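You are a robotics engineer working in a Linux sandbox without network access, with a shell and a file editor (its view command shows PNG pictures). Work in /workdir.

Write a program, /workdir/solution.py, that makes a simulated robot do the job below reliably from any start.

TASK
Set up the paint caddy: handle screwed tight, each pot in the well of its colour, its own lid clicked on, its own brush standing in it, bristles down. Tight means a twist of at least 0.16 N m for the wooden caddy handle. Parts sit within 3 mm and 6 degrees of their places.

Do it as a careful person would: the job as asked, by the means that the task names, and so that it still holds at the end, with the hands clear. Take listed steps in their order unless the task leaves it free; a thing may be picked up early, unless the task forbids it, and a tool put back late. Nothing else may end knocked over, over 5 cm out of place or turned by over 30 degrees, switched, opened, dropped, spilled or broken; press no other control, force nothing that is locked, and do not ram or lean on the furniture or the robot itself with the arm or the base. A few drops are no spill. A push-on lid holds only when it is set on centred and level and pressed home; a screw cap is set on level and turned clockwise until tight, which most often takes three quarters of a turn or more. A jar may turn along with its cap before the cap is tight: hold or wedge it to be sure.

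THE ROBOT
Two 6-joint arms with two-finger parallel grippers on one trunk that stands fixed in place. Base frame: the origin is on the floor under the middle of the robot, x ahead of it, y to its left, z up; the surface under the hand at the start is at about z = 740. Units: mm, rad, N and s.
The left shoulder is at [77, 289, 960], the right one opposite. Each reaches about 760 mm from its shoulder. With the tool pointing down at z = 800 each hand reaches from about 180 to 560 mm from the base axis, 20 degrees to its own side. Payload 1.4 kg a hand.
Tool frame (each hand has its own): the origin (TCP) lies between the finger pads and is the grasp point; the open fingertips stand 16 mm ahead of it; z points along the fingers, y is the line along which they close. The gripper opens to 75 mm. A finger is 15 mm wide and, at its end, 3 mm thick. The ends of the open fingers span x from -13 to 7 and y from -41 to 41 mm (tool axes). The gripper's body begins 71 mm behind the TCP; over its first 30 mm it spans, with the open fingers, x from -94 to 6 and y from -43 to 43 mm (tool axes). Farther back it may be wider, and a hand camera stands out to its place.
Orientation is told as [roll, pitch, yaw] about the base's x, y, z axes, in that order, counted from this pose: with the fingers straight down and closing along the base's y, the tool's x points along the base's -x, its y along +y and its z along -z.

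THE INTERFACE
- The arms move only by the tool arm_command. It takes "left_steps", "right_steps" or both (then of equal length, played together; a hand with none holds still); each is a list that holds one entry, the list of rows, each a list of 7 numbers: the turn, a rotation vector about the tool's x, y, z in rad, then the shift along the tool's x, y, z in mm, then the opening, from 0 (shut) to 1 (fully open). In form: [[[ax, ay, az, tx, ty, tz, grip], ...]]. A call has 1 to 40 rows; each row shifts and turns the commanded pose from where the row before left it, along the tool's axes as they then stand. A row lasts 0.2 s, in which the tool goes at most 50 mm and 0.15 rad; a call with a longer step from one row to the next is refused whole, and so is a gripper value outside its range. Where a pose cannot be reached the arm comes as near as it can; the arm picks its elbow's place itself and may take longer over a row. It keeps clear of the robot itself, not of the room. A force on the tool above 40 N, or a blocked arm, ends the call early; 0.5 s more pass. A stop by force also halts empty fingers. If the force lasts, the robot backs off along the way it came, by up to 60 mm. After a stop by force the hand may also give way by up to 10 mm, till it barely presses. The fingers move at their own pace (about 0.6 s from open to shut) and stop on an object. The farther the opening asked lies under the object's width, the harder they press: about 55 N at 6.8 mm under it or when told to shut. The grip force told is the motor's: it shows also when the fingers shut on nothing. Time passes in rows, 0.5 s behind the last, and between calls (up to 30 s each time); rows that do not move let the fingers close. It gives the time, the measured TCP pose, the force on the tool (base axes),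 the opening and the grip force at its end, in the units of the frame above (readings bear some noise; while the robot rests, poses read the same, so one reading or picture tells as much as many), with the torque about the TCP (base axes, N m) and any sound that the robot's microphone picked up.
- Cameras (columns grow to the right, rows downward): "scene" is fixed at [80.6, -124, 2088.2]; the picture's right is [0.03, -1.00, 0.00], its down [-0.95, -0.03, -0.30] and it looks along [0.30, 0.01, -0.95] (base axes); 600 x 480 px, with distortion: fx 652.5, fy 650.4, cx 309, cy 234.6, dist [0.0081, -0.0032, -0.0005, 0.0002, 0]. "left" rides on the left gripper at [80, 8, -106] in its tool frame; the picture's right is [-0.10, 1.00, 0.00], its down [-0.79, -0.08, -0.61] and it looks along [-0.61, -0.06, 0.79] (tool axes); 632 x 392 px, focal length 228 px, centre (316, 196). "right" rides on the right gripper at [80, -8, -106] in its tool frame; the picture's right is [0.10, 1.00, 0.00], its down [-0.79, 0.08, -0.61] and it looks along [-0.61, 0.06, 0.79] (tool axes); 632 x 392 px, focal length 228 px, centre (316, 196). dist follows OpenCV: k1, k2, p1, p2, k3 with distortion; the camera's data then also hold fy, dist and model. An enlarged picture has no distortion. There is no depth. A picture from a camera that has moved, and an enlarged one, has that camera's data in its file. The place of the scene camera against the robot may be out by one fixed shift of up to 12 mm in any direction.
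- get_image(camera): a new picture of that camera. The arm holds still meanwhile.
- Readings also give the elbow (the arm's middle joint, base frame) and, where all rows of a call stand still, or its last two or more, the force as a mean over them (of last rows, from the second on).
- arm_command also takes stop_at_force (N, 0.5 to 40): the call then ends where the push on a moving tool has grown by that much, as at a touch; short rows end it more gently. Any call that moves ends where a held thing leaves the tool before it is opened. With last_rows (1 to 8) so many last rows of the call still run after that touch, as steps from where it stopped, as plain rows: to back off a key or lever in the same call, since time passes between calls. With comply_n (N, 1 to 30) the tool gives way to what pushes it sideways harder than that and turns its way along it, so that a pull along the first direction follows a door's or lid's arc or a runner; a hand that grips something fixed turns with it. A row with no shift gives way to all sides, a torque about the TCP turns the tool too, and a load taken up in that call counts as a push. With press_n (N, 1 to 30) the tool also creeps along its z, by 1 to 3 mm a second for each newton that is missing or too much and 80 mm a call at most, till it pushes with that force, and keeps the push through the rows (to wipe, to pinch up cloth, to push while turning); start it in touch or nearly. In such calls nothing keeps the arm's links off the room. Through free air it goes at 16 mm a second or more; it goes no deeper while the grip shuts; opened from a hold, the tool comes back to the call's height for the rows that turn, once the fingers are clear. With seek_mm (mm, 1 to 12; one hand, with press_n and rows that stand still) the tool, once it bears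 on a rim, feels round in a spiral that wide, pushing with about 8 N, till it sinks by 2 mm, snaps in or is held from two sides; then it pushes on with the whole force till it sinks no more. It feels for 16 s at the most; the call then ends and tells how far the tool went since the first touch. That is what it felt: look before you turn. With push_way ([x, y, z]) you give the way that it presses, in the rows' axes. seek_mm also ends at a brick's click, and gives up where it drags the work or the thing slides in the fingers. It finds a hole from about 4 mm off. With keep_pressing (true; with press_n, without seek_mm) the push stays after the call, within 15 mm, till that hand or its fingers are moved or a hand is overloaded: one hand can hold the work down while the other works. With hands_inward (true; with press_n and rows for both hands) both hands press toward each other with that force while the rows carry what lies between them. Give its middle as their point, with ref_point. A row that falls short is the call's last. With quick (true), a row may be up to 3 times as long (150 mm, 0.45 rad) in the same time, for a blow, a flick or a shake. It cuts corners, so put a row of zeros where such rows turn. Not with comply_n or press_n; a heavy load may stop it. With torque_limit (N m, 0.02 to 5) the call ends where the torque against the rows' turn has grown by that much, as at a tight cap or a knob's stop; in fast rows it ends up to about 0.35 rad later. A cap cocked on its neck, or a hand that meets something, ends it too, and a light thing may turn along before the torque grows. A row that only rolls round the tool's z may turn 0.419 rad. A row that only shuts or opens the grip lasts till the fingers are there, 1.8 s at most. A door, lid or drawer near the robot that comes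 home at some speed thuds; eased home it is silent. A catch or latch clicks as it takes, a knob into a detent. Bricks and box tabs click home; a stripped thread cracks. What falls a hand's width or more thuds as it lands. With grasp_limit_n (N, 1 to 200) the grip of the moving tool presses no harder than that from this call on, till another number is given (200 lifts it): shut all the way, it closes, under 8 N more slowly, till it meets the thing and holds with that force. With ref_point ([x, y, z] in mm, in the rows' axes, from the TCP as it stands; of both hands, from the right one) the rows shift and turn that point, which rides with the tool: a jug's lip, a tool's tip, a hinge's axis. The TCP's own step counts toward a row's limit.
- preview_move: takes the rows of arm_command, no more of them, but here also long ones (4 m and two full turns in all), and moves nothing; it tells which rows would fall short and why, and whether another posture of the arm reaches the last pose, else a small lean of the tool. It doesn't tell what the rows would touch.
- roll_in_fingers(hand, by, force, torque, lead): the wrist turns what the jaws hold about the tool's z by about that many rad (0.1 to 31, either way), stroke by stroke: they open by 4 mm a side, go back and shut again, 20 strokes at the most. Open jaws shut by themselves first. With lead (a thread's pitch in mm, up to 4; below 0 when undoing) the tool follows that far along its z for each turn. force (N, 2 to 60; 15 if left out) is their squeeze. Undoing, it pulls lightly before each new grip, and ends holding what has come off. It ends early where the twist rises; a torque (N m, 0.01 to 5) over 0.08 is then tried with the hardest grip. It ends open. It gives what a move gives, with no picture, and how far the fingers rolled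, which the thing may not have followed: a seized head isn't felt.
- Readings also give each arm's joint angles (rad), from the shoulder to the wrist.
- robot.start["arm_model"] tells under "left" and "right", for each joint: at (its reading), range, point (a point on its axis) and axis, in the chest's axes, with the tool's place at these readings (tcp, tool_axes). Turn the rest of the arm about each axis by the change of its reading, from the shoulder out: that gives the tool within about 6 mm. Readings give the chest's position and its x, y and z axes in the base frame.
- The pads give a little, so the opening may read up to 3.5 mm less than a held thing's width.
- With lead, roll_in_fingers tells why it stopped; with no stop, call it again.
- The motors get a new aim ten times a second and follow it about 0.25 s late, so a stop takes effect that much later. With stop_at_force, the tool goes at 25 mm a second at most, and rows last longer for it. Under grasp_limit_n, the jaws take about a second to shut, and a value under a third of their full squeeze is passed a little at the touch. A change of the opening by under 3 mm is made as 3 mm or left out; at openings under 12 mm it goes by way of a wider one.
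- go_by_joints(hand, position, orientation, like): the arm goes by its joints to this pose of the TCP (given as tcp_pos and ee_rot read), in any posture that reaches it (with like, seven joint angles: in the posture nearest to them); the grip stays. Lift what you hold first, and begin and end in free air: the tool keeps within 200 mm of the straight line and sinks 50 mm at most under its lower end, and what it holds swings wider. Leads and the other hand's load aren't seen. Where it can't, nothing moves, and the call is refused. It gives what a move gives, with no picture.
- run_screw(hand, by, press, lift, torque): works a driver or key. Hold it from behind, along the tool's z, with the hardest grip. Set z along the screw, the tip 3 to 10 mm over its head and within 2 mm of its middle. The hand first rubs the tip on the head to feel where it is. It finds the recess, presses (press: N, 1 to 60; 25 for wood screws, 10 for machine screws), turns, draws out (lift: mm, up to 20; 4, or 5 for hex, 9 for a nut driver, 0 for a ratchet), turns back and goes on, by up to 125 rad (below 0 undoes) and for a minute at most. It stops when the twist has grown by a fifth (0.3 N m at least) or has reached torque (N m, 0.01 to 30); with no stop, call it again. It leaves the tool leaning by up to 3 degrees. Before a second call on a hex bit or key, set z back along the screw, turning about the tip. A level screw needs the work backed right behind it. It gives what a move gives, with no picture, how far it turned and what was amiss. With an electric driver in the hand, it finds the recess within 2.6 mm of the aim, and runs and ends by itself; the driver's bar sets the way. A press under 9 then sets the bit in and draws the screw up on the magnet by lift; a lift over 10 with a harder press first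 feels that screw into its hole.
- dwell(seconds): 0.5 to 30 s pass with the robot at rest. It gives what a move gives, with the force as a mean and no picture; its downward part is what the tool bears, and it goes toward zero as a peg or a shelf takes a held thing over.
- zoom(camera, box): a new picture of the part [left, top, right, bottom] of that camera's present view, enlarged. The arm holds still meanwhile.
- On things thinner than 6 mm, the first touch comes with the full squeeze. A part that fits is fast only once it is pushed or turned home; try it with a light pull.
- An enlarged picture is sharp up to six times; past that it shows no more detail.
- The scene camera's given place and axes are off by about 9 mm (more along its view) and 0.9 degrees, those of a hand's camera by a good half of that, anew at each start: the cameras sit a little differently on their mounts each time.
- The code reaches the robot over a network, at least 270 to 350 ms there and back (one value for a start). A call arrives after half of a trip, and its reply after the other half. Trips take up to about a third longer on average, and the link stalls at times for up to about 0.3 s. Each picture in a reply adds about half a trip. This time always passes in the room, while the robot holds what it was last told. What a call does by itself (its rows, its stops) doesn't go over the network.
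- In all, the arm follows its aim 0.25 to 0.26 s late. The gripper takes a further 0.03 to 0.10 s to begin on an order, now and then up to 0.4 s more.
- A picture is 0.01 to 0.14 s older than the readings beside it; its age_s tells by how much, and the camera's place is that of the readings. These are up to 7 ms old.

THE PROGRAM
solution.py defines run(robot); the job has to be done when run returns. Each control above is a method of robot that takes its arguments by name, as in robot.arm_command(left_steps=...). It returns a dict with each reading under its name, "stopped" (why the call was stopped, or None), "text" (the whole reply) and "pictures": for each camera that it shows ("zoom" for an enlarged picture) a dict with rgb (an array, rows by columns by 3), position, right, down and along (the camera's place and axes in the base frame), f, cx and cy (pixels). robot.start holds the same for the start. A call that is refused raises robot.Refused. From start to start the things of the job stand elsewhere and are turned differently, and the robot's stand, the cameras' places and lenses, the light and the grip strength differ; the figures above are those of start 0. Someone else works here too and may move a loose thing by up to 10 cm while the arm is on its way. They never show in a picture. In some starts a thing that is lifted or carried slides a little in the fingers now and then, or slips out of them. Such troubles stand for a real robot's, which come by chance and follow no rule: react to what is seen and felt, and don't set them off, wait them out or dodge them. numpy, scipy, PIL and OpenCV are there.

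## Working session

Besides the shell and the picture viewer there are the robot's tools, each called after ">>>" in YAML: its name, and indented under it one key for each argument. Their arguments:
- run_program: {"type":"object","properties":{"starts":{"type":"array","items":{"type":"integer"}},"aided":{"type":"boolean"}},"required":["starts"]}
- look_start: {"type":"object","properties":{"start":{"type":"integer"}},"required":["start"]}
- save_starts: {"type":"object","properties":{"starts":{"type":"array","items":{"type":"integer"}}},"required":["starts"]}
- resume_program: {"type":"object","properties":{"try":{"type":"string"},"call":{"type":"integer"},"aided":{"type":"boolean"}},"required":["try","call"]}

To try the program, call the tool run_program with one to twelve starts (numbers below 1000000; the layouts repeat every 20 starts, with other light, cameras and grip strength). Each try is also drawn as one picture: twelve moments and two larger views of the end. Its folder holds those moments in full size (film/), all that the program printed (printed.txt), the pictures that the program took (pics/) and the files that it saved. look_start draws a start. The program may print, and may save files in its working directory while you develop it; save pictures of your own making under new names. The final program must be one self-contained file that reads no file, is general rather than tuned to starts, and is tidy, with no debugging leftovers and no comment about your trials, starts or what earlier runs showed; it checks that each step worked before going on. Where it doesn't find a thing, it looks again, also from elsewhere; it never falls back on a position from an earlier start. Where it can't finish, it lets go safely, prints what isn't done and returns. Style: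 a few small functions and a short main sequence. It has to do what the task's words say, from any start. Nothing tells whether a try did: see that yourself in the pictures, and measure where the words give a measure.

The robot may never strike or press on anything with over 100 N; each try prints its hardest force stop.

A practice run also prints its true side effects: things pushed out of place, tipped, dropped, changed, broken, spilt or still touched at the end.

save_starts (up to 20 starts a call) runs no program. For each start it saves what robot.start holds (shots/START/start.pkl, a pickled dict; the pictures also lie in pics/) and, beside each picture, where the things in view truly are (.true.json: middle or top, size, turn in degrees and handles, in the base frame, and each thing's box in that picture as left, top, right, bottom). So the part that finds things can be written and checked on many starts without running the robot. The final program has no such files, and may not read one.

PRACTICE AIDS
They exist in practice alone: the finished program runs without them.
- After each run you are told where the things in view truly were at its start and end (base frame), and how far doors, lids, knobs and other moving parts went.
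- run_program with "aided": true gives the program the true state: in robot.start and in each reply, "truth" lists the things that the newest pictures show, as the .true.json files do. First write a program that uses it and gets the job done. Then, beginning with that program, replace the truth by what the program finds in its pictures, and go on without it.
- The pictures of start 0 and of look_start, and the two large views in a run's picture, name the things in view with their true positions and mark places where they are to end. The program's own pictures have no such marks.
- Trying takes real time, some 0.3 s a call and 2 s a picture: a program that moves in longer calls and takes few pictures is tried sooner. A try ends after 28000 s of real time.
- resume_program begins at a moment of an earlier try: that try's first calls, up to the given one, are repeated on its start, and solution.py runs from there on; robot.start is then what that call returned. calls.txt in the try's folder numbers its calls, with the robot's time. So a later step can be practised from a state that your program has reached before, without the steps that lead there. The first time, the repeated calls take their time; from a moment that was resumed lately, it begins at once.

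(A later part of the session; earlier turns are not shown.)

```bash
cd /workdir; cat runs/004*/printed.txt | sed 's/right_//g'
```

```text
zero {'stopped': None, 'clock': 0.9, 'tcp_pos': [319.2, -230.4, 1013.5], 'ee_rot': [0.014, 0.0, 0.005], 'contact_force': [0.1, -0.1, 0.0], 'mean force': [-0.07, 0.11, 0.06], 'ft_torque': [0.0, 0.01, -0.01], 'width': 74.9, 'gripper_force': 0.1, 'joint angles': [0.218, 0.154, 0.0, 1.527, 1.457, 1.557, 0.213], 'elbow': [119.1, -287.0, 1221.0], "right joints allow a turn about the tool's z of": [1.92, -2.443]} [] real 0.2
zero {'stopped': None, 'clock': 2.0, 'tcp_pos': [319.2, -230.4, 1013.5], 'ee_rot': [0.014, 0.0, 0.005], 'contact_force': [0.0, 0.3, -0.4], 'mean force': [0.21, -0.17, 0.08], 'ft_torque': [-0.01, 0.0, -0.02], 'width': 74.9, 'gripper_force': 0.0, 'joint angles': [0.218, 0.154, 0.0, 1.527, 1.457, 1.557, 0.213], 'elbow': [119.1, -287.0, 1221.0], "right joints allow a turn about the tool's z of": [1.92, -2.443]} [] real 0.4
clock: 2.0
left_tcp_pos: [286.8, 425.0, 966.2]
left_ee_rot: [0.009, 0.014, 0.009]
left_contact_force: [0.3, 0.2, 0.0]
left_mean force: [-0.25, -0.01, -0.12]
left_ft_torque: [0.01, 0.0, 0.0]
left_width: 74.9
left_gripper_force: 0.0
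left_joint angles: [-0.426, 0.11, 0.0, 1.766, 1.274, 1.585, -0.419]
left_elbow: [104.0, 320.1, 1222.1]
tcp_pos: [319.2, -230.4, 1013.5]
ee_rot: [0.014, 0.0, 0.005]
contact_force: [0.0, 0.3, -0.4]
mean force: [0.21, -0.17, 0.08]
ft_torque: [-0.01, 0.0, -0.02]
width: 74.9
gripper_force: 0.0
joint angles: [0.218, 0.154, 0.0, 1.527, 1.457, 1.557, 0.213]
elbow: [119.1, -287.0, 1221.0]
right joints allow a turn about the tool's z of: [1.92, -2.443]
chest position: [0.1, -0.0, 959.9]
chest axes: [[1.0, 0.0, 0.0], [0.0, 1.0, 0.0], [0.0, 0.0, 1.0]]
fwd100 {'stopped': None, 'clock': 3.7, 'tcp_pos': [395.3, -227.1, 1011.0], 'ee_rot': [0.023, -0.049, -0.002], 'contact_force': [-2.0, -0.5, -0.7], 'ft_torque': [0.03, -0.04, -0.02], 'width': 74.9, 'gripper_force': 0.1, 'joint angles': [0.183, 0.415, 0.0, 1.189, 1.485, 1.559, 0.185], 'elbow': [184.9, -277.0, 1201.1], 'right hand out of reach, approached as far as the arm can': 'row 4 (row 4: joint 4 at its end (1 is at the shoulder); short by 11.0 mm and 0.0 rad)', "right joints allow a turn about the tool's z of": [1.92, -2.269]} [] real 0.8
zero {'stopped': None, 'clock': 4.7, 'tcp_pos': [395.4, -227.2, 1011.1], 'ee_rot': [0.023, -0.049, 0.0], 'contact_force': [-2.7, -0.8, -1.4], 'mean force': [-2.06, -0.13, -1.14], 'ft_torque': [-0.02, -0.06, -0.02], 'width': 74.9, 'gripper_force': 0.0, 'joint angles': [0.183, 0.415, 0.0, 1.189, 1.485, 1.557, 0.185], 'elbow': [184.9, -277.0, 1201.1], "right joints allow a turn about the tool's z of": [1.92, -2.269]} [] real 1.0
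zero {'stopped': None, 'clock': 5.7, 'tcp_pos': [395.5, -227.2, 1011.1], 'ee_rot': [0.023, -0.049, 0.0], 'contact_force': [-1.8, -0.8, -1.5], 'mean force': [-1.75, -0.13, -1.61], 'ft_torque': [0.01, -0.07, -0.03], 'width': 74.9, 'gripper_force': 0.1, 'joint angles': [0.183, 0.415, 0.0, 1.189, 1.485, 1.557, 0.185], 'elbow': [184.9, -277.0, 1201.1], "right joints allow a turn about the tool's z of": [1.92, -2.269]} [] real 1.2
back100 {'stopped': None, 'clock': 7.5, 'tcp_pos': [289.9, -233.8, 1012.0], 'ee_rot': [0.012, 0.012, 0.012], 'contact_force': [0.4, 0.0, 0.9], 'ft_torque': [-0.03, -0.03, 0.0], 'width': 74.9, 'gripper_force': 0.1, 'joint angles': [0.23, 0.051, 0.0, 1.649, 1.45, 1.557, 0.218], 'elbow': [92.0, -291.9, 1223.9], "right joints allow a turn about the tool's z of": [1.92, -2.443]} [] real 1.7
y+1 {'stopped': None, 'clock': 8.6, 'tcp_pos': [290.2, -231.7, 1010.7], 'ee_rot': [0.014, 0.005, 0.011], 'contact_force': [2.1, -0.6, 1.4], 'ft_torque': [-0.02, 0.01, 0.05], 'width': 74.9, 'gripper_force': 0.1, 'joint angles': [0.237, 0.047, 0.0, 1.656, 1.442, 1.557, 0.227], 'elbow': [91.0, -291.9, 1224.0], "right joints allow a turn about the tool's z of": [1.92, -2.443]} [] real 1.9
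y+1 {'stopped': None, 'clock': 9.6, 'tcp_pos': [290.0, -231.2, 1010.9], 'ee_rot': [0.014, 0.005, 0.011], 'contact_force': [1.5, -1.0, 0.7], 'ft_torque': [0.01, 0.01, 0.05], 'width': 74.9, 'gripper_force': 0.1, 'joint angles': [0.239, 0.047, 0.0, 1.656, 1.44, 1.557, 0.229], 'elbow': [91.0, -291.9, 1224.0], "right joints allow a turn about the tool's z of": [1.92, -2.443]} [] real 2.1
y+1 {'stopped': None, 'clock': 10.7, 'tcp_pos': [289.7, -230.6, 1010.9], 'ee_rot': [0.014, 0.005, 0.011], 'contact_force': [1.8, 0.3, 1.1], 'ft_torque': [-0.02, -0.03, 0.02], 'width': 74.9, 'gripper_force': 0.0, 'joint angles': [0.243, 0.047, 0.0, 1.656, 1.44, 1.557, 0.232], 'elbow': [91.0, -291.9, 1224.0], "right joints allow a turn about the tool's z of": [1.92, -2.443]} [] real 2.3
y+1 {'stopped': None, 'clock': 11.7, 'tcp_pos': [289.4, -229.2, 1010.7], 'ee_rot': [0.014, 0.005, 0.011], 'contact_force': [1.2, -0.8, 0.9], 'ft_torque': [0.0, -0.03, 0.01], 'width': 74.9, 'gripper_force': 0.0, 'joint angles': [0.246, 0.047, 0.0, 1.656, 1.44, 1.557, 0.236], 'elbow': [91.0, -291.9, 1224.0], "right joints allow a turn about the tool's z of": [1.92, -2.443]} [] real 2.6
y-1 {'stopped': None, 'clock': 12.7, 'tcp_pos': [289.4, -229.1, 1010.7], 'ee_rot': [0.014, 0.005, 0.011], 'contact_force': [1.7, 0.0, 0.8], 'ft_torque': [0.01, 0.03, 0.03], 'width': 74.9, 'gripper_force': 0.0, 'joint angles': [0.246, 0.047, 0.0, 1.656, 1.44, 1.557, 0.236], 'elbow': [91.0, -291.9, 1224.0], "right joints allow a turn about the tool's z of": [1.92, -2.443]} [] real 2.9
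y-1 {'stopped': None, 'clock': 13.8, 'tcp_pos': [289.4, -229.4, 1010.7], 'ee_rot': [0.014, 0.005, 0.011], 'contact_force': [1.5, -0.1, 0.5], 'ft_torque': [0.0, 0.02, 0.0], 'width': 74.9, 'gripper_force': 0.0, 'joint angles': [0.246, 0.045, 0.0, 1.658, 1.44, 1.557, 0.236], 'elbow': [91.0, -291.9, 1224.0], "right joints allow a turn about the tool's z of": [1.92, -2.443]} [] real 3.1
y-1 {'stopped': None, 'clock': 14.8, 'tcp_pos': [289.4, -229.5, 1010.7], 'ee_rot': [0.014, 0.005, 0.011], 'contact_force': [1.4, 0.4, 1.1], 'ft_torque': [0.0, 0.03, 0.02], 'width': 74.9, 'gripper_force': 0.2, 'joint angles': [0.246, 0.045, 0.0, 1.658, 1.44, 1.557, 0.236], 'elbow': [91.0, -291.9, 1224.0], "right joints allow a turn about the tool's z of": [1.92, -2.443]} [] real 3.3
y-1 {'stopped': None, 'clock': 15.8, 'tcp_pos': [289.5, -230.0, 1010.7], 'ee_rot': [0.014, 0.005, 0.009], 'contact_force': [0.6, 0.2, 0.6], 'ft_torque': [0.02, 0.01, 0.0], 'width': 74.9, 'gripper_force': 0.1, 'joint angles': [0.243, 0.045, 0.0, 1.658, 1.44, 1.557, 0.236], 'elbow': [91.0, -291.9, 1224.0], "right joints allow a turn about the tool's z of": [1.92, -2.443]} [] real 3.5
z+2 {'stopped': None, 'clock': 16.9, 'tcp_pos': [289.9, -230.2, 1009.9], 'ee_rot': [0.014, 0.004, 0.007], 'contact_force': [0.3, 0.5, -0.1], 'ft_torque': [-0.02, 0.03, -0.01], 'width': 74.9, 'gripper_force': 0.1, 'joint angles': [0.243, 0.045, 0.0, 1.662, 1.436, 1.557, 0.236], 'elbow': [91.0, -291.9, 1224.0], "right joints allow a turn about the tool's z of": [1.92, -2.443]} [] real 3.7
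z+2 {'stopped': None, 'clock': 17.9, 'tcp_pos': [289.2, -230.6, 1006.7], 'ee_rot': [0.012, 0.009, 0.007], 'contact_force': [1.2, 0.4, 0.6], 'ft_torque': [-0.01, -0.01, 0.01], 'width': 74.9, 'gripper_force': 0.0, 'joint angles': [0.241, 0.045, 0.0, 1.676, 1.428, 1.557, 0.236], 'elbow': [91.0, -291.9, 1224.0], "right joints allow a turn about the tool's z of": [1.92, -2.443]} [] real 4.0
z+2 {'stopped': None, 'clock': 18.9, 'tcp_pos': [289.6, -230.4, 1005.4], 'ee_rot': [0.012, 0.007, 0.007], 'contact_force': [1.4, 0.6, 1.1], 'ft_torque': [-0.01, 0.01, -0.03], 'width': 74.9, 'gripper_force': 0.0, 'joint angles': [0.243, 0.045, 0.0, 1.679, 1.421, 1.557, 0.236], 'elbow': [91.0, -291.9, 1224.0], "right joints allow a turn about the tool's z of": [1.92, -2.443]} [] real 4.2
z+2 {'stopped': None, 'clock': 20.0, 'tcp_pos': [289.0, -230.2, 1002.7], 'ee_rot': [0.012, 0.009, 0.007], 'contact_force': [1.4, -0.5, 1.2], 'ft_torque': [-0.01, 0.0, -0.04], 'width': 74.9, 'gripper_force': 0.1, 'joint angles': [0.243, 0.045, 0.0, 1.691, 1.412, 1.557, 0.236], 'elbow': [91.0, -291.9, 1224.0], "right joints allow a turn about the tool's z of": [1.92, -2.443]} [] real 4.4
z-2 {'stopped': None, 'clock': 21.0, 'tcp_pos': [289.2, -230.4, 1002.6], 'ee_rot': [0.012, 0.009, 0.007], 'contact_force': [1.1, -0.2, 0.5], 'ft_torque': [0.03, 0.03, 0.01], 'width': 74.9, 'gripper_force': 0.1, 'joint angles': [0.243, 0.045, 0.0, 1.691, 1.41, 1.557, 0.236], 'elbow': [91.0, -291.9, 1224.0], "right joints allow a turn about the tool's z of": [1.92, -2.443]} [] real 4.7
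z-2 {'stopped': None, 'clock': 22.0, 'tcp_pos': [289.0, -230.6, 1002.7], 'ee_rot': [0.012, 0.011, 0.007], 'contact_force': [0.1, 0.8, 0.0], 'ft_torque': [-0.04, 0.04, 0.01], 'width': 74.9, 'gripper_force': 0.0, 'joint angles': [0.241, 0.045, 0.0, 1.691, 1.412, 1.557, 0.236], 'elbow': [91.0, -291.9, 1224.0], "right joints allow a turn about the tool's z of": [1.92, -2.443]} [] real 4.9
z-2 {'stopped': None, 'clock': 23.1, 'tcp_pos': [288.8, -230.6, 1002.8], 'ee_rot': [0.012, 0.011, 0.007], 'contact_force': [0.4, 0.0, -1.4], 'ft_torque': [0.0, -0.03, 0.02], 'width': 74.9, 'gripper_force': 0.0, 'joint angles': [0.243, 0.045, 0.0, 1.691, 1.414, 1.557, 0.236], 'elbow': [91.0, -291.9, 1224.0], "right joints allow a turn about the tool's z of": [1.92, -2.443]} [] real 5.2
z-2 {'stopped': None, 'clock': 24.1, 'tcp_pos': [287.5, -230.7, 1003.2], 'ee_rot': [0.011, 0.016, 0.007], 'contact_force': [0.1, 0.0, 0.2], 'ft_torque': [0.02, -0.03, 0.01], 'width': 74.9, 'gripper_force': 0.0, 'joint angles': [0.243, 0.045, 0.0, 1.691, 1.419, 1.557, 0.236], 'elbow': [91.0, -291.9, 1224.0], "right joints allow a turn about the tool's z of": [1.92, -2.443]} [] real 5.4
pitch .5 {'stopped': None, 'clock': 25.4, 'tcp_pos': [287.2, -231.1, 1006.7], 'ee_rot': [0.005, 0.104, 0.003], 'contact_force': [-2.8, 0.2, -0.9], 'ft_torque': [0.01, -0.03, 0.02], 'width': 74.9, 'gripper_force': 0.0, 'joint angles': [0.232, 0.122, 0.0, 1.611, 1.508, 1.541, 0.227], 'elbow': [110.9, -287.9, 1222.1], 'right hand out of reach, approached as far as the arm can': 'row 2 (row 2: joint 4 at its end (1 is at the shoulder); short by 1.0 mm and 0.07 rad)', "right joints allow a turn about the tool's z of": [1.222, -1.745]} [] real 5.7
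pitch -.5 {'stopped': None, 'clock': 27.2, 'tcp_pos': [282.1, -231.4, 1010.1], 'ee_rot': [0.023, -0.335, 0.009], 'contact_force': [0.7, -0.8, 0.7], 'ft_torque': [-0.06, -0.03, 0.02], 'width': 74.9, 'gripper_force': 0.1, 'joint angles': [0.3, -0.286, 0.0, 1.944, 1.155, 1.644, 0.276], 'elbow': [7.9, -316.0, 1212.9], "right joints allow a turn about the tool's z of": [1.745, -2.618]} [] real 6.0
roll .5 + x {'stopped': None, 'clock': 29.1, 'tcp_pos': [243.1, -221.9, 993.4], 'ee_rot': [0.192, -0.318, -0.49], 'contact_force': [1.3, -0.5, 0.7], 'ft_torque': [0.02, 0.04, 0.01], 'width': 74.9, 'gripper_force': 0.1, 'joint angles': [0.328, -0.499, 0.0, 2.152, 1.131, 1.665, 0.771], 'elbow': [-41.0, -334.1, 1191.8], "right joints allow a turn about the tool's z of": [1.222, -3.316]} [] real 6.5
{'stopped': None, 'text': 'right hand would fall short: row 1 (row 1: joint 4 at its end (1 is at the shoulder); short by 112.0 mm and 0.0 rad; no clear posture reaches the last pose from here; it does with the tool turned by [0.14, -0.506, 0.052] rad about the base axes)', 'right hand would fall short': 'row 1 (row 1: joint 4 at its end (1 is at the shoulder); short by 112.0 mm and 0.0 rad; no clear posture reaches the last pose from here; it does with the tool turned by [0.14, -0.506, 0.052] rad about the base axes)', 'pictures': {}}
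dwell {'stopped': None, 'clock': 31.3, 'tcp_pos': [243.0, -220.5, 993.3], 'ee_rot': [0.203, -0.312, -0.524], 'contact_force': [0.8, -0.3, 1.1], 'mean force': [1.28, -0.3, 0.76], 'ft_torque': [0.03, 0.02, 0.0], 'width': 74.9, 'gripper_force': 0.1, 'joint angles': [0.332, -0.501, 0.0, 2.154, 1.129, 1.667, 0.806], 'elbow': [-41.1, -335.1, 1191.0]} [] real 7.0
img {'stopped': None, 'taken': ''} ['right'] real 7.4
gbj {'stopped': None, 'clock': 33.3, 'tcp_pos': [349.8, -350.1, 946.8], 'ee_rot': [-0.025, -0.017, -0.07], 'contact_force': [-1.5, -0.2, -1.6], 'ft_torque': [0.01, -0.03, -0.01], 'width': 74.9, 'gripper_force': 0.0, 'joint angles': [-0.147, 0.239, 0.0, 1.686, 1.197, 1.593, -0.077], 'elbow': [142.0, -312.1, 1217.1]} [] real 7.7
clock: 33.3
left_tcp_pos: [287.0, 424.9, 966.3]
left_ee_rot: [0.009, 0.012, 0.007]
left_contact_force: [-0.8, 0.8, 0.6]
left_ft_torque: [-0.01, 0.02, -0.02]
left_width: 74.9
left_gripper_force: 0.0
left_joint angles: [-0.426, 0.11, 0.0, 1.766, 1.274, 1.585, -0.417]
left_elbow: [104.0, 320.1, 1222.1]
tcp_pos: [349.8, -350.1, 946.8]
ee_rot: [-0.025, -0.017, -0.07]
contact_force: [-1.5, -0.2, -1.6]
ft_torque: [0.01, -0.03, -0.01]
width: 74.9
gripper_force: 0.0
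joint angles: [-0.147, 0.239, 0.0, 1.686, 1.197, 1.593, -0.077]
elbow: [142.0, -312.1, 1217.1]
chest position: [0.2, -0.1, 959.9]
chest axes: [[1.0, 0.0, 0.0], [0.0, 1.0, 0.0001], [0.0, -0.0001, 1.0]]
zero {'stopped': None, 'clock': 34.4, 'tcp_pos': [347.1, -350.9, 949.8], 'ee_rot': [-0.009, -0.005, -0.01], 'contact_force': [-2.0, -0.1, -1.0], 'mean force': [-1.59, 0.57, -1.09], 'ft_torque': [-0.02, -0.02, -0.02], 'width': 74.9, 'gripper_force': 0.1, 'joint angles': [-0.15, 0.239, 0.0, 1.676, 1.22, 1.58, -0.138], 'elbow': [141.9, -311.9, 1216.0], "right joints allow a turn about the tool's z of": [2.269, -1.92]} [] real 8.1
shut {'stopped': None, 'clock': 36.2, 'tcp_pos': [347.4, -350.6, 949.8], 'ee_rot': [-0.011, -0.007, -0.011], 'contact_force': [-1.9, 1.0, -0.7], 'mean force': [-1.64, 0.35, -0.64], 'ft_torque': [-0.01, 0.02, -0.02], 'width': 0.0, 'gripper_force': 39.3, 'joint angles': [-0.148, 0.239, 0.0, 1.676, 1.22, 1.58, -0.138], 'elbow': [141.9, -311.9, 1216.0], "right joints allow a turn about the tool's z of": [2.269, -1.92]} [] real 8.4
zoom {'stopped': None, '1.96 times; it has an f, cx and cy of its own': ''} ['zoom'] real 8.8
(392, 632, 3)
zoom {'stopped': None, '1.00 times; it has an f, cx and cy of its own': ''} ['zoom'] real 9.1
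(392, 632, 3)
zoom {'stopped': None, '1.58 times; it has an f, cx and cy of its own': ''} ['zoom'] real 9.4
(392, 632, 3)
zoom {'stopped': None, '1.31 times; it has an f, cx and cy of its own': ''} ['zoom'] real 9.7
(392, 632, 3)
```

```bash
cd /workdir; cat > dev/kin.py <<'E'
import numpy as np, pickle, time
from scipy.spatial.transform import Rotation as Rot
def rot(v): return Rot.from_rotvec(v).as_matrix()
def rotvec(R): return Rot.from_matrix(R).as_rotvec()
def pose(R,p):
    T=np.eye(4);T[:3,:3]=R;T[:3,3]=p;return T
DOWN=np.diag([-1.,1,-1])
SIGN={'left':1,'right':-1}
LO=np.array([-2.58309,-1.53589,0.03491,-1.53589,0.03491,-2.05949]);HI=np.array([3.01942,2.05949,3.05433,1.53589,3.10669,2.05949])
def chain(side):
    s=SIGN[side]
    P=np.array([[60,300*s,919],[80,300*s,960],[80,300*s,1224],[20,300*s,1469],[20,300*s,1543],[20,300*s,1543.]])
    A=np.array([[0,0,-s],[0,1,0],[0,1,0],[0,1,0],[-s,0,0],[0,1,0.]])
    T=pose(np.array([[1,0,0],[0,0,-s],[0,s,0.]]),[64,133.7*s,1543])
    return P,A,T
def fk(side,q,full=False):
    P,A,T0=chain(side);T=np.eye(4);Ts=[]
    for p,a,x in zip(P,A,q):
        R=rot(a*x);T=T@pose(R,p-R@p);Ts.append(T)
    if full: return T@T0,np.array([t[:3,:3]@p+t[:3,3] for t,p in zip(Ts,P)]),np.array([t[:3,:3]@a for t,a in zip(Ts,A)])
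    return T@T0
def ik(side,T):
    s=SIGN[side];R=T[:3,:3]
    W=T[:3,3]-166.3*R[:,2]-44*R[:,0]-[60,300*s,960]
    az=np.arctan2(W[1],W[0]);er=np.array([np.cos(az),np.sin(az),0]);et=np.array([-er[1],er[0],0])
    z=R[:,2];q5=np.arccos(np.clip(-s*z@et,-1,1));pit=np.arctan2(z@er,z[2])%(2*np.pi)
    r=np.hypot(W[0],W[1])-20-74*np.sin(pit);h=W[2]-74*np.cos(pit)
    L2=np.hypot(60,245);c=(r*r+h*h-264**2-L2**2)/(2*264*L2)
    if abs(c)>1: return None
    b=np.arccos(c);q2=np.arctan2(r,h)-np.arctan2(L2*np.sin(b),264+L2*c);q3=b+np.arctan2(60,245)
    x0=er*np.cos(pit)-np.array([0,0,1])*np.sin(pit)
    q6=-s*np.arctan2(np.cross(x0,R[:,0])@z,x0@R[:,0])
    return np.array([-s*az,q2,q3,pit-q2-q3,q5,q6])
def okq(q,m=0.03): return q is not None and (q>LO+m).all() and (q<HI-m).all() and q[2]>0.5
def tool(p,yaw=0,tilt=0): return pose(rot([0,0,yaw])@rot([0,-tilt,0])@DOWN,p)
class Arm:
    def __init__(s,robot,side):
        s.robot,s.side=robot,side;s.note(robot.start);s.cmd=s.T.copy();s.grip=1.
    def note(s,r):
        s.r=r;n=s.side
        s.T=pose(Rot.from_euler('xyz',r[n+'_ee_rot']).as_matrix()@DOWN,r[n+'_tcp_pos']);s.q=np.delete(r[n+'_joint angles'],2);s.force=np.array(r[n+'_contact_force']);s.width=r[n+'_width']
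    def play(s,Ts,still=2,**kw):
        rows=[];c=s.cmd
        for T in list(Ts)+[Ts[-1] if len(Ts) else c]*still:
            D=np.linalg.inv(c)@T;rows.append([*rotvec(D[:3,:3]),*D[:3,3],s.grip]);c=T
        for i in range(0,len(rows),40):
            r=s.robot.arm_command(**{s.side+'_steps':[[list(map(float,x)) for x in rows[i:i+40]]]},**kw);s.note(r)
            if r['stopped'] or 'out of reach' in r['text']: print('!!',r['stopped'],[l for l in r['text'].split('\n') if 'reach' in l]);s.cmd=s.T.copy();return r
        s.cmd=c;return r
    def line(s,T,step=25,**kw):
        w=rotvec(s.cmd[:3,:3].T@T[:3,:3]);d=T[:3,3]-s.cmd[:3,3]
        n=int(max(np.linalg.norm(d)/step,np.linalg.norm(w)/.12))+1
        return s.play([pose(s.cmd[:3,:3]@rot(w*k/n),s.cmd[:3,3]+d*k/n) for k in range(1,n+1)],**kw)
    def joint(s,T,**kw):
        a,b=ik(s.side,s.cmd),ik(s.side,T);n=2
        while True:
            Ts=[fk(s.side,a+(b-a)*k/n) for k in range(n+1)]
            if all(np.linalg.norm(x[:3,3]-y[:3,3])<45 and np.linalg.norm(rotvec(x[:3,:3].T@y[:3,:3]))<.14 for x,y in zip(Ts,Ts[1:])):break
            n+=1
        return s.play(Ts[1:],**kw)
def campix(p,X):
    v=np.asarray(X,float)-p['position'];z=v@p['along']
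    return np.stack([p['cx']+p['f']*(v@p['right'])/z,p['cy']+p.get('fy',p['f'])*(v@p['down'])/z],-1)
E
cat > dev/t.py <<'E'
from kin import *
for side in SIGN:
    for i in range(200):
        q=np.random.uniform([-1,-1,.4,-1.5,.3,-2],[1,1.5,2.5,1.5,2.8,2])
        T=fk(side,q);q2=ik(side,T)
        if q[1:4].sum()>0.5 and q[1]>0 and q[1]+q[2]<2.8 and not np.allclose(q,q2,atol=1e-6): print(side,q,q2)
d=pickle.load(open('../shots/0/start.pkl','rb'))
for side in SIGN: print(fk(side,np.delete(d[side+'_joint angles'],2)).round(3), d[side+'_tcp_pos'])
E
cd dev; python3 t.py | tail -12; cd ..
cat > dev/e1.py <<'E'
def run(robot):
    rng=np.random.default_rng(1)
    tr={t['name']:t for t in robot.start['truth']}
    C=np.array(tr['paint caddy']['centre']);C[2]=776
    arms={s:Arm(robot,s) for s in SIGN};log=[]
    for s,a in arms.items():
        a.joint(tool([250,480*SIGN[s],990],SIGN[s]*.7,0))
    sc=robot.get_image(camera='scene')['pictures']['scene']
    u=campix(sc,C)
    log.append(dict(side='scene',pics=[sc,robot.zoom(camera='scene',box=[u[0]-75,u[1]-60,u[0]+75,u[1]+60])['pictures']['zoom']]))
    for s,a in arms.items():
        n=0
        while n<36:
            yaw=rng.uniform(-1.6,1.6)-SIGN[s]*.5;tilt=rng.uniform(-.3,.9)
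            T=tool(C+[rng.uniform(-170,50),rng.uniform(-120,120)+SIGN[s]*50,rng.uniform(90,200)],yaw,tilt)
            q=ik(s,T)
            if not okq(q,.1):continue
            cam=T@[80,0,-106,1];v=T[:3,:3].T@(C-cam[:3]);v/=np.linalg.norm(v)
            if v@[-.4,0,.917]<.9 or cam[2]<880:continue
            q0=ik(s,a.cmd)
            path=[fk(s,q0+(q-q0)*k/10) for k in range(11)]
            if any(min(p[2,3],(p@[80,0,-106,1])[2])<(925 if min(p[1,3],(p@[80,0,-106,1])[1])<-200 else 850) for p in path):continue
            a.joint(T,still=4);n+=1
            p=robot.get_image(camera=s)['pictures'][s]
            log.append(dict(side=s,q=a.q,qc=q,q0=q0,T=a.T,cmd=a.cmd,f=a.force,pics=[p]))
        a.line(pose(a.cmd[:3,:3],a.cmd[:3,3]+[-40,0,30]))
        a.joint(tool([250,480*SIGN[s],990],SIGN[s]*.7,0))
    pickle.dump((tr,log),open('log.pkl','wb'))
E
cat dev/kin.py dev/e1.py > solution.py
```

```text
[[-1.00000e+00  7.00000e-03  9.00000e-03  3.15594e+02]
 [ 7.00000e-03  1.00000e+00  3.00000e-03  1.13893e+02]
 [-9.00000e-03  3.00000e-03 -1.00000e+00  9.68869e+02]
 [ 0.00000e+00  0.00000e+00  0.00000e+00  1.00000e+00]] [315.5, 113.8, 968.8]
[[-1.000000e+00 -3.000000e-03 -3.000000e-03  2.833050e+02]
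 [-3.000000e-03  1.000000e+00  1.100000e-02 -1.750590e+02]
 [ 3.000000e-03  1.100000e-02 -1.000000e+00  1.004979e+03]
 [ 0.000000e+00  0.000000e+00  0.000000e+00  1.000000e+00]] [283.2, -175.2, 1005.1]
```

>>> run_program:
  starts: [1,21,41]
  aided: true

```text
start 1: the program ran to its end; ended at 299 s after 152 calls; force stops 0; side effects: none; picture: runs/005_start1/film.png
truly, at the start (base frame, mm): paint caddy middle [441.0, 6.0, 764.0], turned -89.0 degrees; red paint pot middle [553.0, 100.0, 771.0], turned -47.0 degrees; red chubby brush middle [403.0, -336.0, 822.0], turned -58.0 degrees; yellow paint pot middle [648.0, 276.0, 771.0], turned -115.0 degrees; yellow chubby brush middle [428.0, -375.0, 822.0], turned -58.0 degrees; green paint pot middle [587.0, -15.0, 771.0], turned -4.0 degrees; green chubby brush middle [453.0, -413.0, 822.0], turned -58.0 degrees; blue paint pot middle [486.0, 324.0, 771.0], turned -165.0 degrees; blue chubby brush middle [379.0, -297.0, 822.0], turned -58.0 degrees; wooden caddy handle middle [570.0, -130.0, 757.0], turned 40.0 degrees; red funnel lid middle [301.0, -74.0, 751.0], turned -91.0 degrees; yellow funnel lid middle [321.0, 132.0, 751.0], turned 152.0 degrees; green funnel lid middle [545.0, -286.0, 751.0], turned -156.0 degrees; blue funnel lid middle [317.0, 19.0, 751.0], turned -53.0 degrees; brush block middle [416.0, -355.0, 764.0], turned -58.0 degrees
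truly, at the end (base frame, mm): paint caddy middle [441.0, 6.0, 764.0], turned -89.0 degrees; red paint pot middle [553.0, 100.0, 771.0], turned -47.0 degrees; red chubby brush middle [403.0, -336.0, 822.0], turned -58.0 degrees; yellow paint pot middle [648.0, 276.0, 771.0], turned -115.0 degrees; yellow chubby brush middle [428.0, -375.0, 822.0], turned -58.0 degrees; green paint pot middle [587.0, -15.0, 771.0], turned -4.0 degrees; green chubby brush middle [453.0, -413.0, 822.0], turned -58.0 degrees; blue paint pot middle [486.0, 324.0, 771.0], turned -165.0 degrees; blue chubby brush middle [379.0, -297.0, 822.0], turned -58.0 degrees; wooden caddy handle middle [570.0, -130.0, 757.0], turned 40.0 degrees; red funnel lid middle [301.0, -74.0, 751.0], turned -91.0 degrees; yellow funnel lid middle [321.0, 132.0, 751.0], turned 152.0 degrees; green funnel lid middle [545.0, -286.0, 751.0], turned -156.0 degrees; blue funnel lid middle [317.0, 19.0, 751.0], turned -53.0 degrees; brush block middle [416.0, -355.0, 764.0], turned -58.0 degrees

start 21: the program ran to its end; ended at 303 s after 152 calls; force stops 0; side effects: none; picture: runs/005_start21/film.png
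truly, at the start (base frame, mm): paint caddy middle [441.0, 6.0, 764.0], turned -89.0 degrees; red paint pot middle [553.0, 100.0, 771.0], turned -47.0 degrees; red chubby brush middle [403.0, -336.0, 822.0], turned -58.0 degrees; yellow paint pot middle [648.0, 276.0, 771.0], turned -115.0 degrees; yellow chubby brush middle [428.0, -375.0, 822.0], turned -58.0 degrees; green paint pot middle [587.0, -15.0, 771.0], turned -4.0 degrees; green chubby brush middle [453.0, -413.0, 822.0], turned -58.0 degrees; blue paint pot middle [486.0, 324.0, 771.0], turned -165.0 degrees; blue chubby brush middle [379.0, -297.0, 822.0], turned -58.0 degrees; wooden caddy handle middle [570.0, -130.0, 757.0], turned 40.0 degrees; red funnel lid middle [301.0, -74.0, 751.0], turned -91.0 degrees; yellow funnel lid middle [321.0, 132.0, 751.0], turned 152.0 degrees; green funnel lid middle [545.0, -286.0, 751.0], turned -156.0 degrees; blue funnel lid middle [317.0, 19.0, 751.0], turned -53.0 degrees; brush block middle [416.0, -355.0, 764.0], turned -58.0 degrees
truly, at the end (base frame, mm): paint caddy middle [441.0, 6.0, 764.0], turned -89.0 degrees; red paint pot middle [553.0, 100.0, 771.0], turned -47.0 degrees; red chubby brush middle [403.0, -336.0, 822.0], turned -58.0 degrees; yellow paint pot middle [648.0, 276.0, 771.0], turned -115.0 degrees; yellow chubby brush middle [428.0, -375.0, 822.0], turned -58.0 degrees; green paint pot middle [587.0, -15.0, 771.0], turned -4.0 degrees; green chubby brush middle [453.0, -413.0, 822.0], turned -58.0 degrees; blue paint pot middle [486.0, 324.0, 771.0], turned -165.0 degrees; blue chubby brush middle [379.0, -297.0, 822.0], turned -58.0 degrees; wooden caddy handle middle [570.0, -130.0, 757.0], turned 40.0 degrees; red funnel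 lid middle [301.0, -74.0, 751.0], turned -91.0 degrees; yellow funnel lid middle [321.0, 132.0, 751.0], turned 152.0 degrees; green funnel lid middle [545.0, -286.0, 751.0], turned -156.0 degrees; blue funnel lid middle [317.0, 19.0, 751.0], turned -53.0 degrees; brush block middle [416.0, -355.0, 764.0], turned -58.0 degrees

start 41: the program ran to its end; ended at 300 s after 152 calls; force stops 0; side effects: none; picture: runs/005_start41/film.png
truly, at the start (base frame, mm): paint caddy middle [441.0, 6.0, 764.0], turned -89.0 degrees; red paint pot middle [553.0, 100.0, 771.0], turned -47.0 degrees; red chubby brush middle [403.0, -336.0, 822.0], turned -58.0 degrees; yellow paint pot middle [648.0, 276.0, 771.0], turned -115.0 degrees; yellow chubby brush middle [428.0, -375.0, 822.0], turned -58.0 degrees; green paint pot middle [587.0, -15.0, 771.0], turned -4.0 degrees; green chubby brush middle [453.0, -413.0, 822.0], turned -58.0 degrees; blue paint pot middle [486.0, 324.0, 771.0], turned -165.0 degrees; blue chubby brush middle [379.0, -297.0, 822.0], turned -58.0 degrees; wooden caddy handle middle [570.0, -130.0, 757.0], turned 40.0 degrees; red funnel lid middle [301.0, -74.0, 751.0], turned -91.0 degrees; yellow funnel lid middle [321.0, 132.0, 751.0], turned 152.0 degrees; green funnel lid middle [545.0, -286.0, 751.0], turned -156.0 degrees; blue funnel lid middle [317.0, 19.0, 751.0], turned -53.0 degrees; brush block middle [416.0, -355.0, 764.0], turned -58.0 degrees
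truly, at the end (base frame, mm): paint caddy middle [441.0, 6.0, 764.0], turned -89.0 degrees; red paint pot middle [553.0, 100.0, 771.0], turned -47.0 degrees; red chubby brush middle [403.0, -336.0, 822.0], turned -58.0 degrees; yellow paint pot middle [648.0, 276.0, 771.0], turned -115.0 degrees; yellow chubby brush middle [428.0, -375.0, 822.0], turned -58.0 degrees; green paint pot middle [587.0, -15.0, 771.0], turned -4.0 degrees; green chubby brush middle [453.0, -413.0, 822.0], turned -58.0 degrees; blue paint pot middle [486.0, 324.0, 771.0], turned -165.0 degrees; blue chubby brush middle [379.0, -297.0, 822.0], turned -58.0 degrees; wooden caddy handle middle [570.0, -130.0, 757.0], turned 40.0 degrees; red funnel lid middle [301.0, -74.0, 751.0], turned -91.0 degrees; yellow funnel lid middle [321.0, 132.0, 751.0], turned 152.0 degrees; green funnel lid middle [545.0, -286.0, 751.0], turned -156.0 degrees; blue funnel lid middle [317.0, 19.0, 751.0], turned -53.0 degrees; brush block middle [416.0, -355.0, 764.0], turned -58.0 degrees
```

```bash
cd /workdir; ls runs; cat runs/005*/printed.txt
```

```text
002_start1
003_start10
004_start1
005_start1
005_start21
005_start41
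```

```bash
cd /workdir; cat > dev/view.py <<'E'
import cv2,numpy as np
def grid(ims,cols=3,out='/workdir/dev/v.png',scale=1,rgb=True,labels=None):
    h=max(m.shape[0] for m in ims);w=max(m.shape[1] for m in ims)
    rows=(len(ims)+cols-1)//cols;o=np.zeros((rows*h,cols*w,3),np.uint8)
    for i,m in enumerate(ims):
        m=np.ascontiguousarray(m[:,:,::-1] if rgb else m).copy()
        if labels: cv2.putText(m,str(labels[i]),(5,22),0,.7,(0,255,255),2)
        o[i//cols*h:i//cols*h+m.shape[0],i%cols*w:i%cols*w+m.shape[1]]=m
    if scale!=1:o=cv2.resize(o,None,fx=scale,fy=scale,interpolation=cv2.INTER_AREA if scale<1 else cv2.INTER_CUBIC)
    cv2.imwrite(out,o)
E
cd dev; python3 -c "
from view import *;import pickle
tr,log=pickle.load(open('../runs/005_start1/log.pkl','rb'))
grid([log[0]['pics'][1]['rgb']]+[log[i]['pics'][0]['rgb'] for i in [1,2,3,4,37,38,39,40]])
"
```

```text
(no output)
```

View /workdir/dev/v.png

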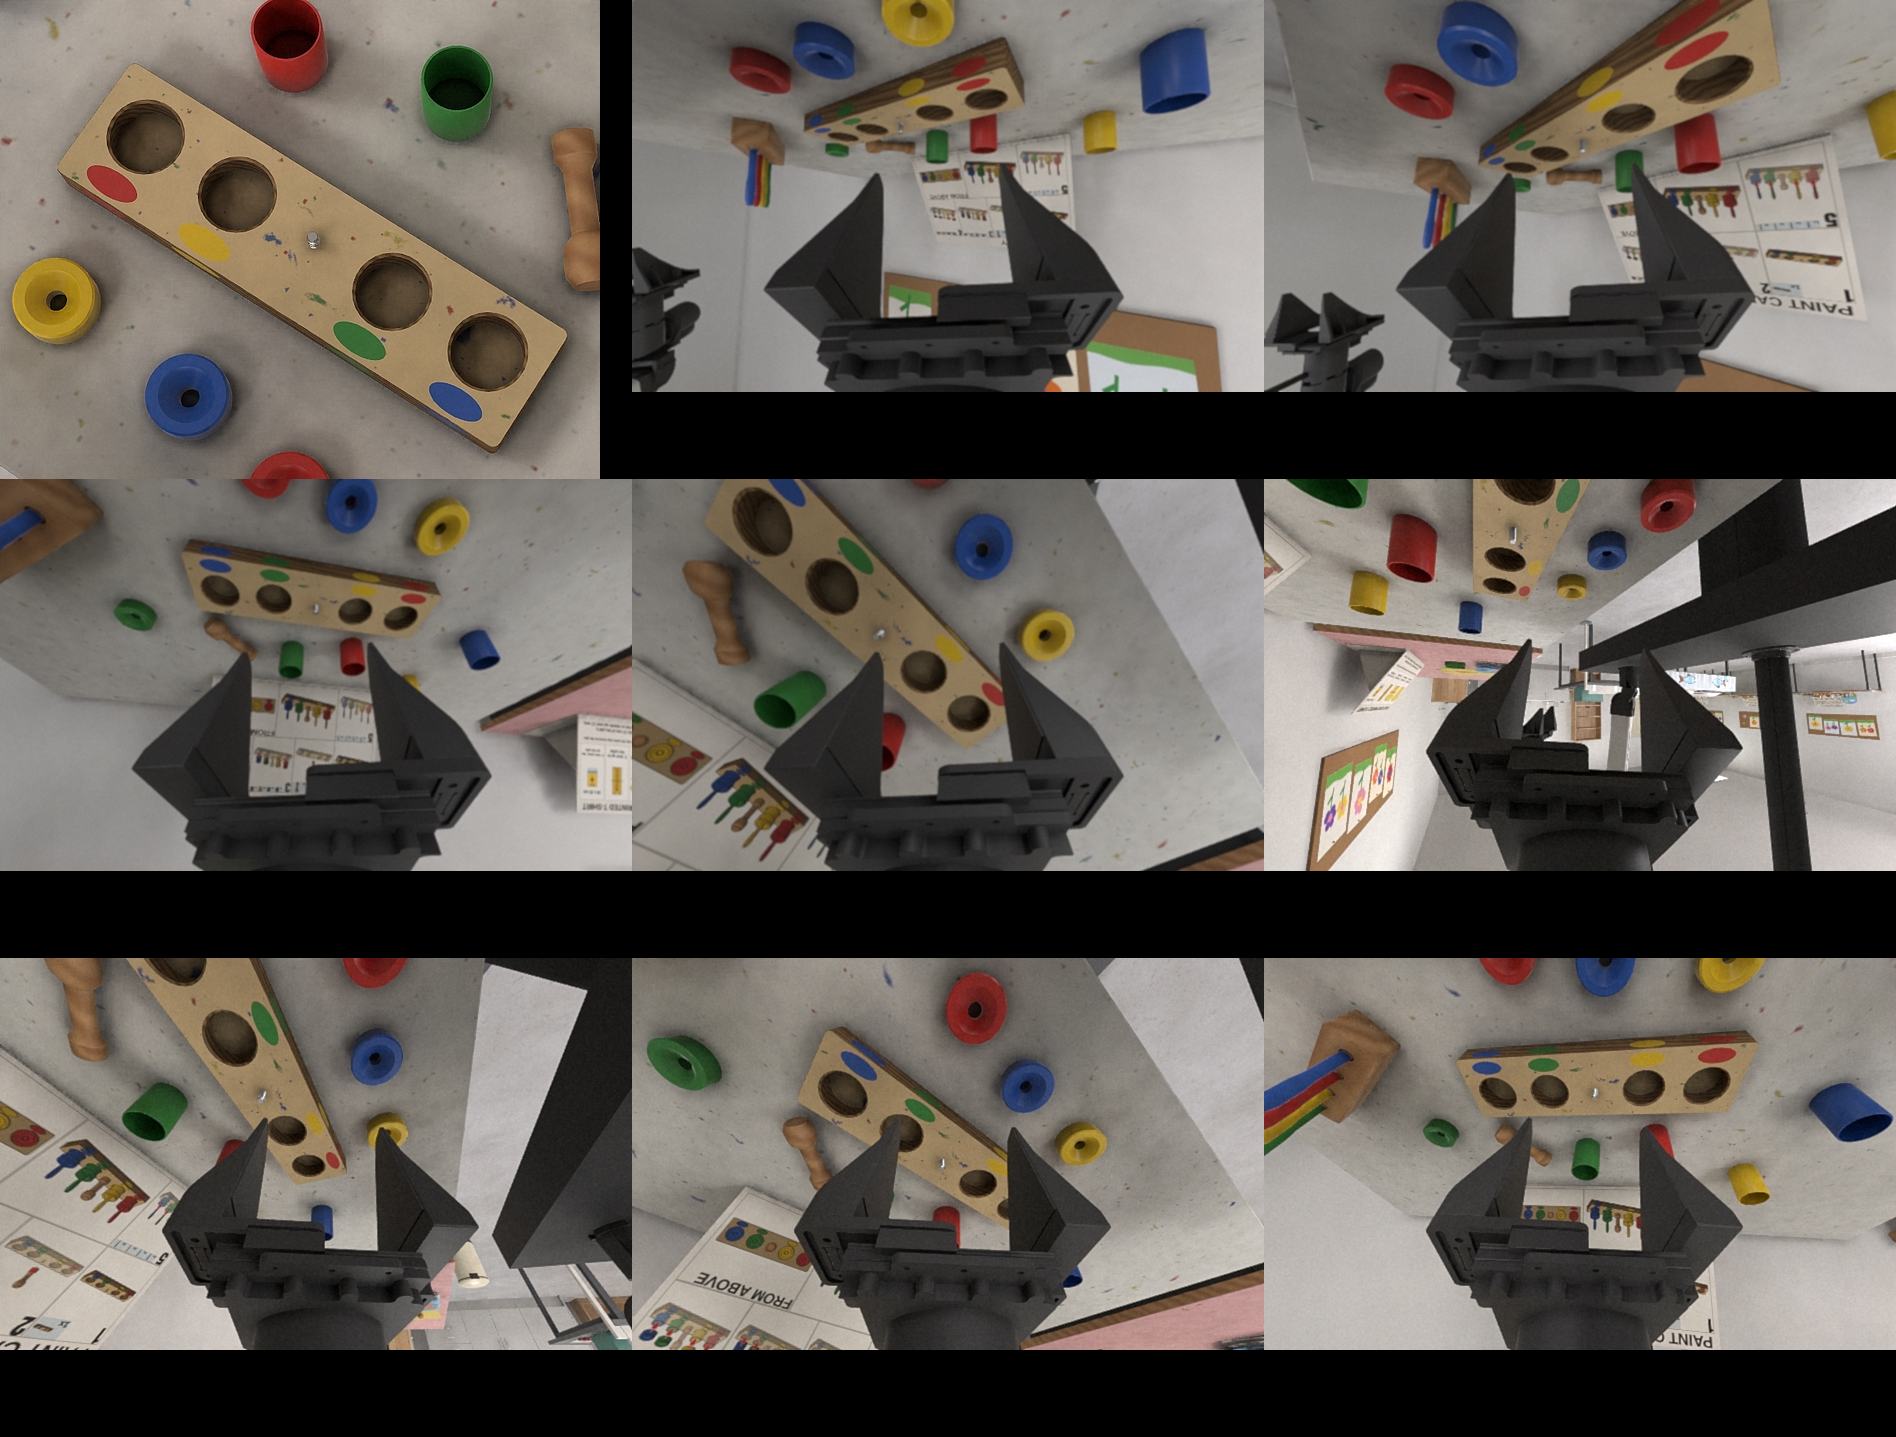

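```bash
cd /workdir/dev; cat > t.py <<'E'
from kin import *;from view import *
tr,log=pickle.load(open('../runs/005_start1/log.pkl','rb'))
p=log[0]['pics'][1]
C=np.array([441,6,770.]);R=rot([0,0,np.radians(-89)])
u,v=np.meshgrid(np.arange(-200,200,.25),-np.arange(-70,70,.25))
X=C+np.stack([u,v,0*u],-1)@R.T
m=campix(p,X).astype(np.float32)
im=cv2.remap(p['rgb'],m[...,0],m[...,1],cv2.INTER_CUBIC)
for x in range(0,1600,80): cv2.line(im,(x,0),(x,10),(255,0,0))
grid([im],1)
E
python3 t.py
```

```text
(no output)
```

View /workdir/dev/v.png

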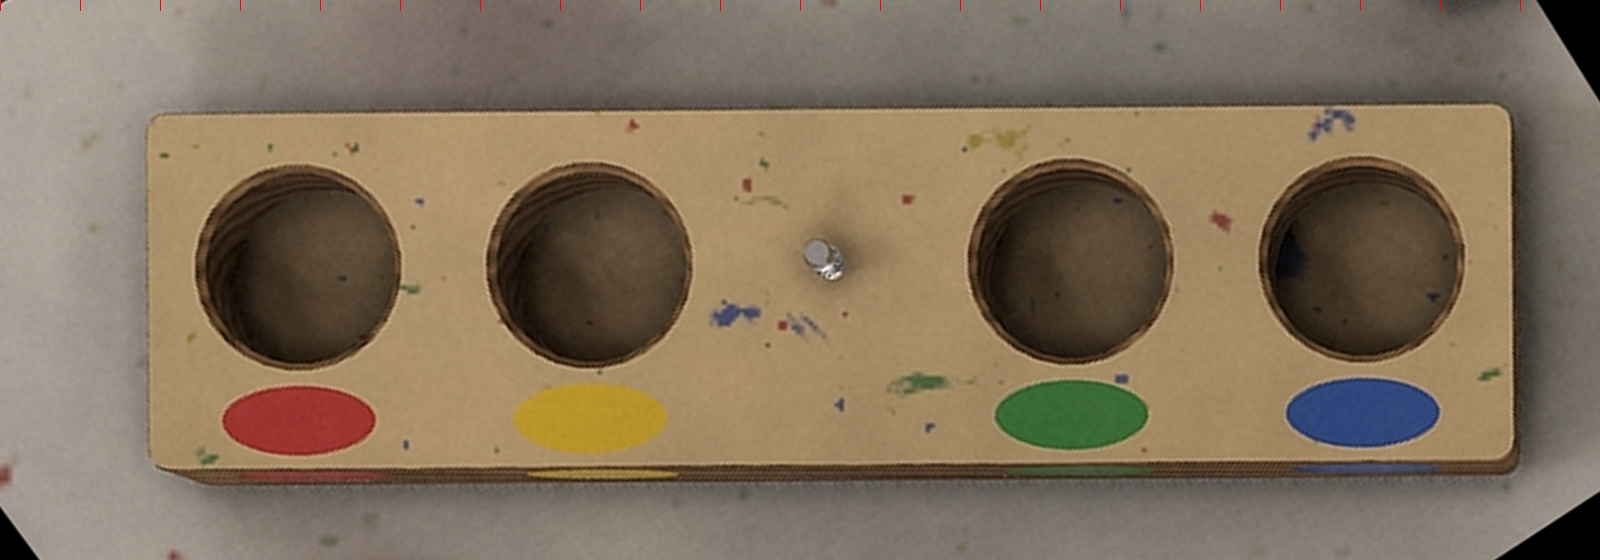

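```bash
cd /workdir/dev; cat > t.py <<'E'
import pickle,json,numpy as np,cv2
from view import *
H={}
wb=[]
for s in range(20):
    d=pickle.load(open(f'../shots/{s}/start.pkl','rb'))
    for c in ['scene','left','right']:
        im=d['pictures'][c]['rgb'].astype(np.float32)
        mx,mn=im.max(2),im.min(2)
        g=(mx>np.percentile(mx,45))&(mn>.7*mx)&(mx<245)
        w=np.median(im[g],0);wb.append(w)
        im=im/w
        hsv=cv2.cvtColor(im.astype(np.float32),cv2.COLOR_RGB2HSV)
        for t in json.load(open(f'../shots/{s}/pics/000_{c}.true.json'))['things']:
            if 'box' not in t: continue
            l,u,r,b=t['box'];x=hsv[u:b,l:r].reshape(-1,3);n=t['name']
            k=n.split()[0] if 'pot' in n or 'lid' in n else ('caddy' if n=='paint caddy' else 'wood' if 'handle' in n or 'block' in n else None)
            if k: H.setdefault(k,[]).append(x)
wb=np.array(wb);print(wb.min(0),wb.max(0),(wb/wb[:,1:2]).min(0),(wb/wb[:,1:2]).max(0))
ims=[];ims2=[]
for k,v in H.items():
    x=np.vstack(v);x=x[x[:,2]>.15]
    h=(x[:,0]+30)%360
    if k in('caddy','wood','yellow','red'): 
        a=np.histogram2d(x[:,1],h,bins=(100,100),range=((0,1),(0,100)))[0]
    else: a=np.histogram2d(x[:,1],h,bins=(100,100),range=((0,1),(0,360)))[0]
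    a=np.log1p(a);m=cv2.applyColorMap(cv2.resize((a/a.max()*255).astype(np.uint8),(400,400),interpolation=0),cv2.COLORMAP_JET)
    for i in range(0,400,40): cv2.line(m,(i,390),(i,400),(255,255,255));cv2.line(m,(0,i),(10,i),(255,255,255))
    ims.append(m)
grid(ims,3,rgb=False,labels=list(H))
E
python3 t.py
```

```text
[109. 103. 100.] [174. 169. 170.] [0.9389313 1.        0.9403973] [1.1451613 1.        1.0423728]
```

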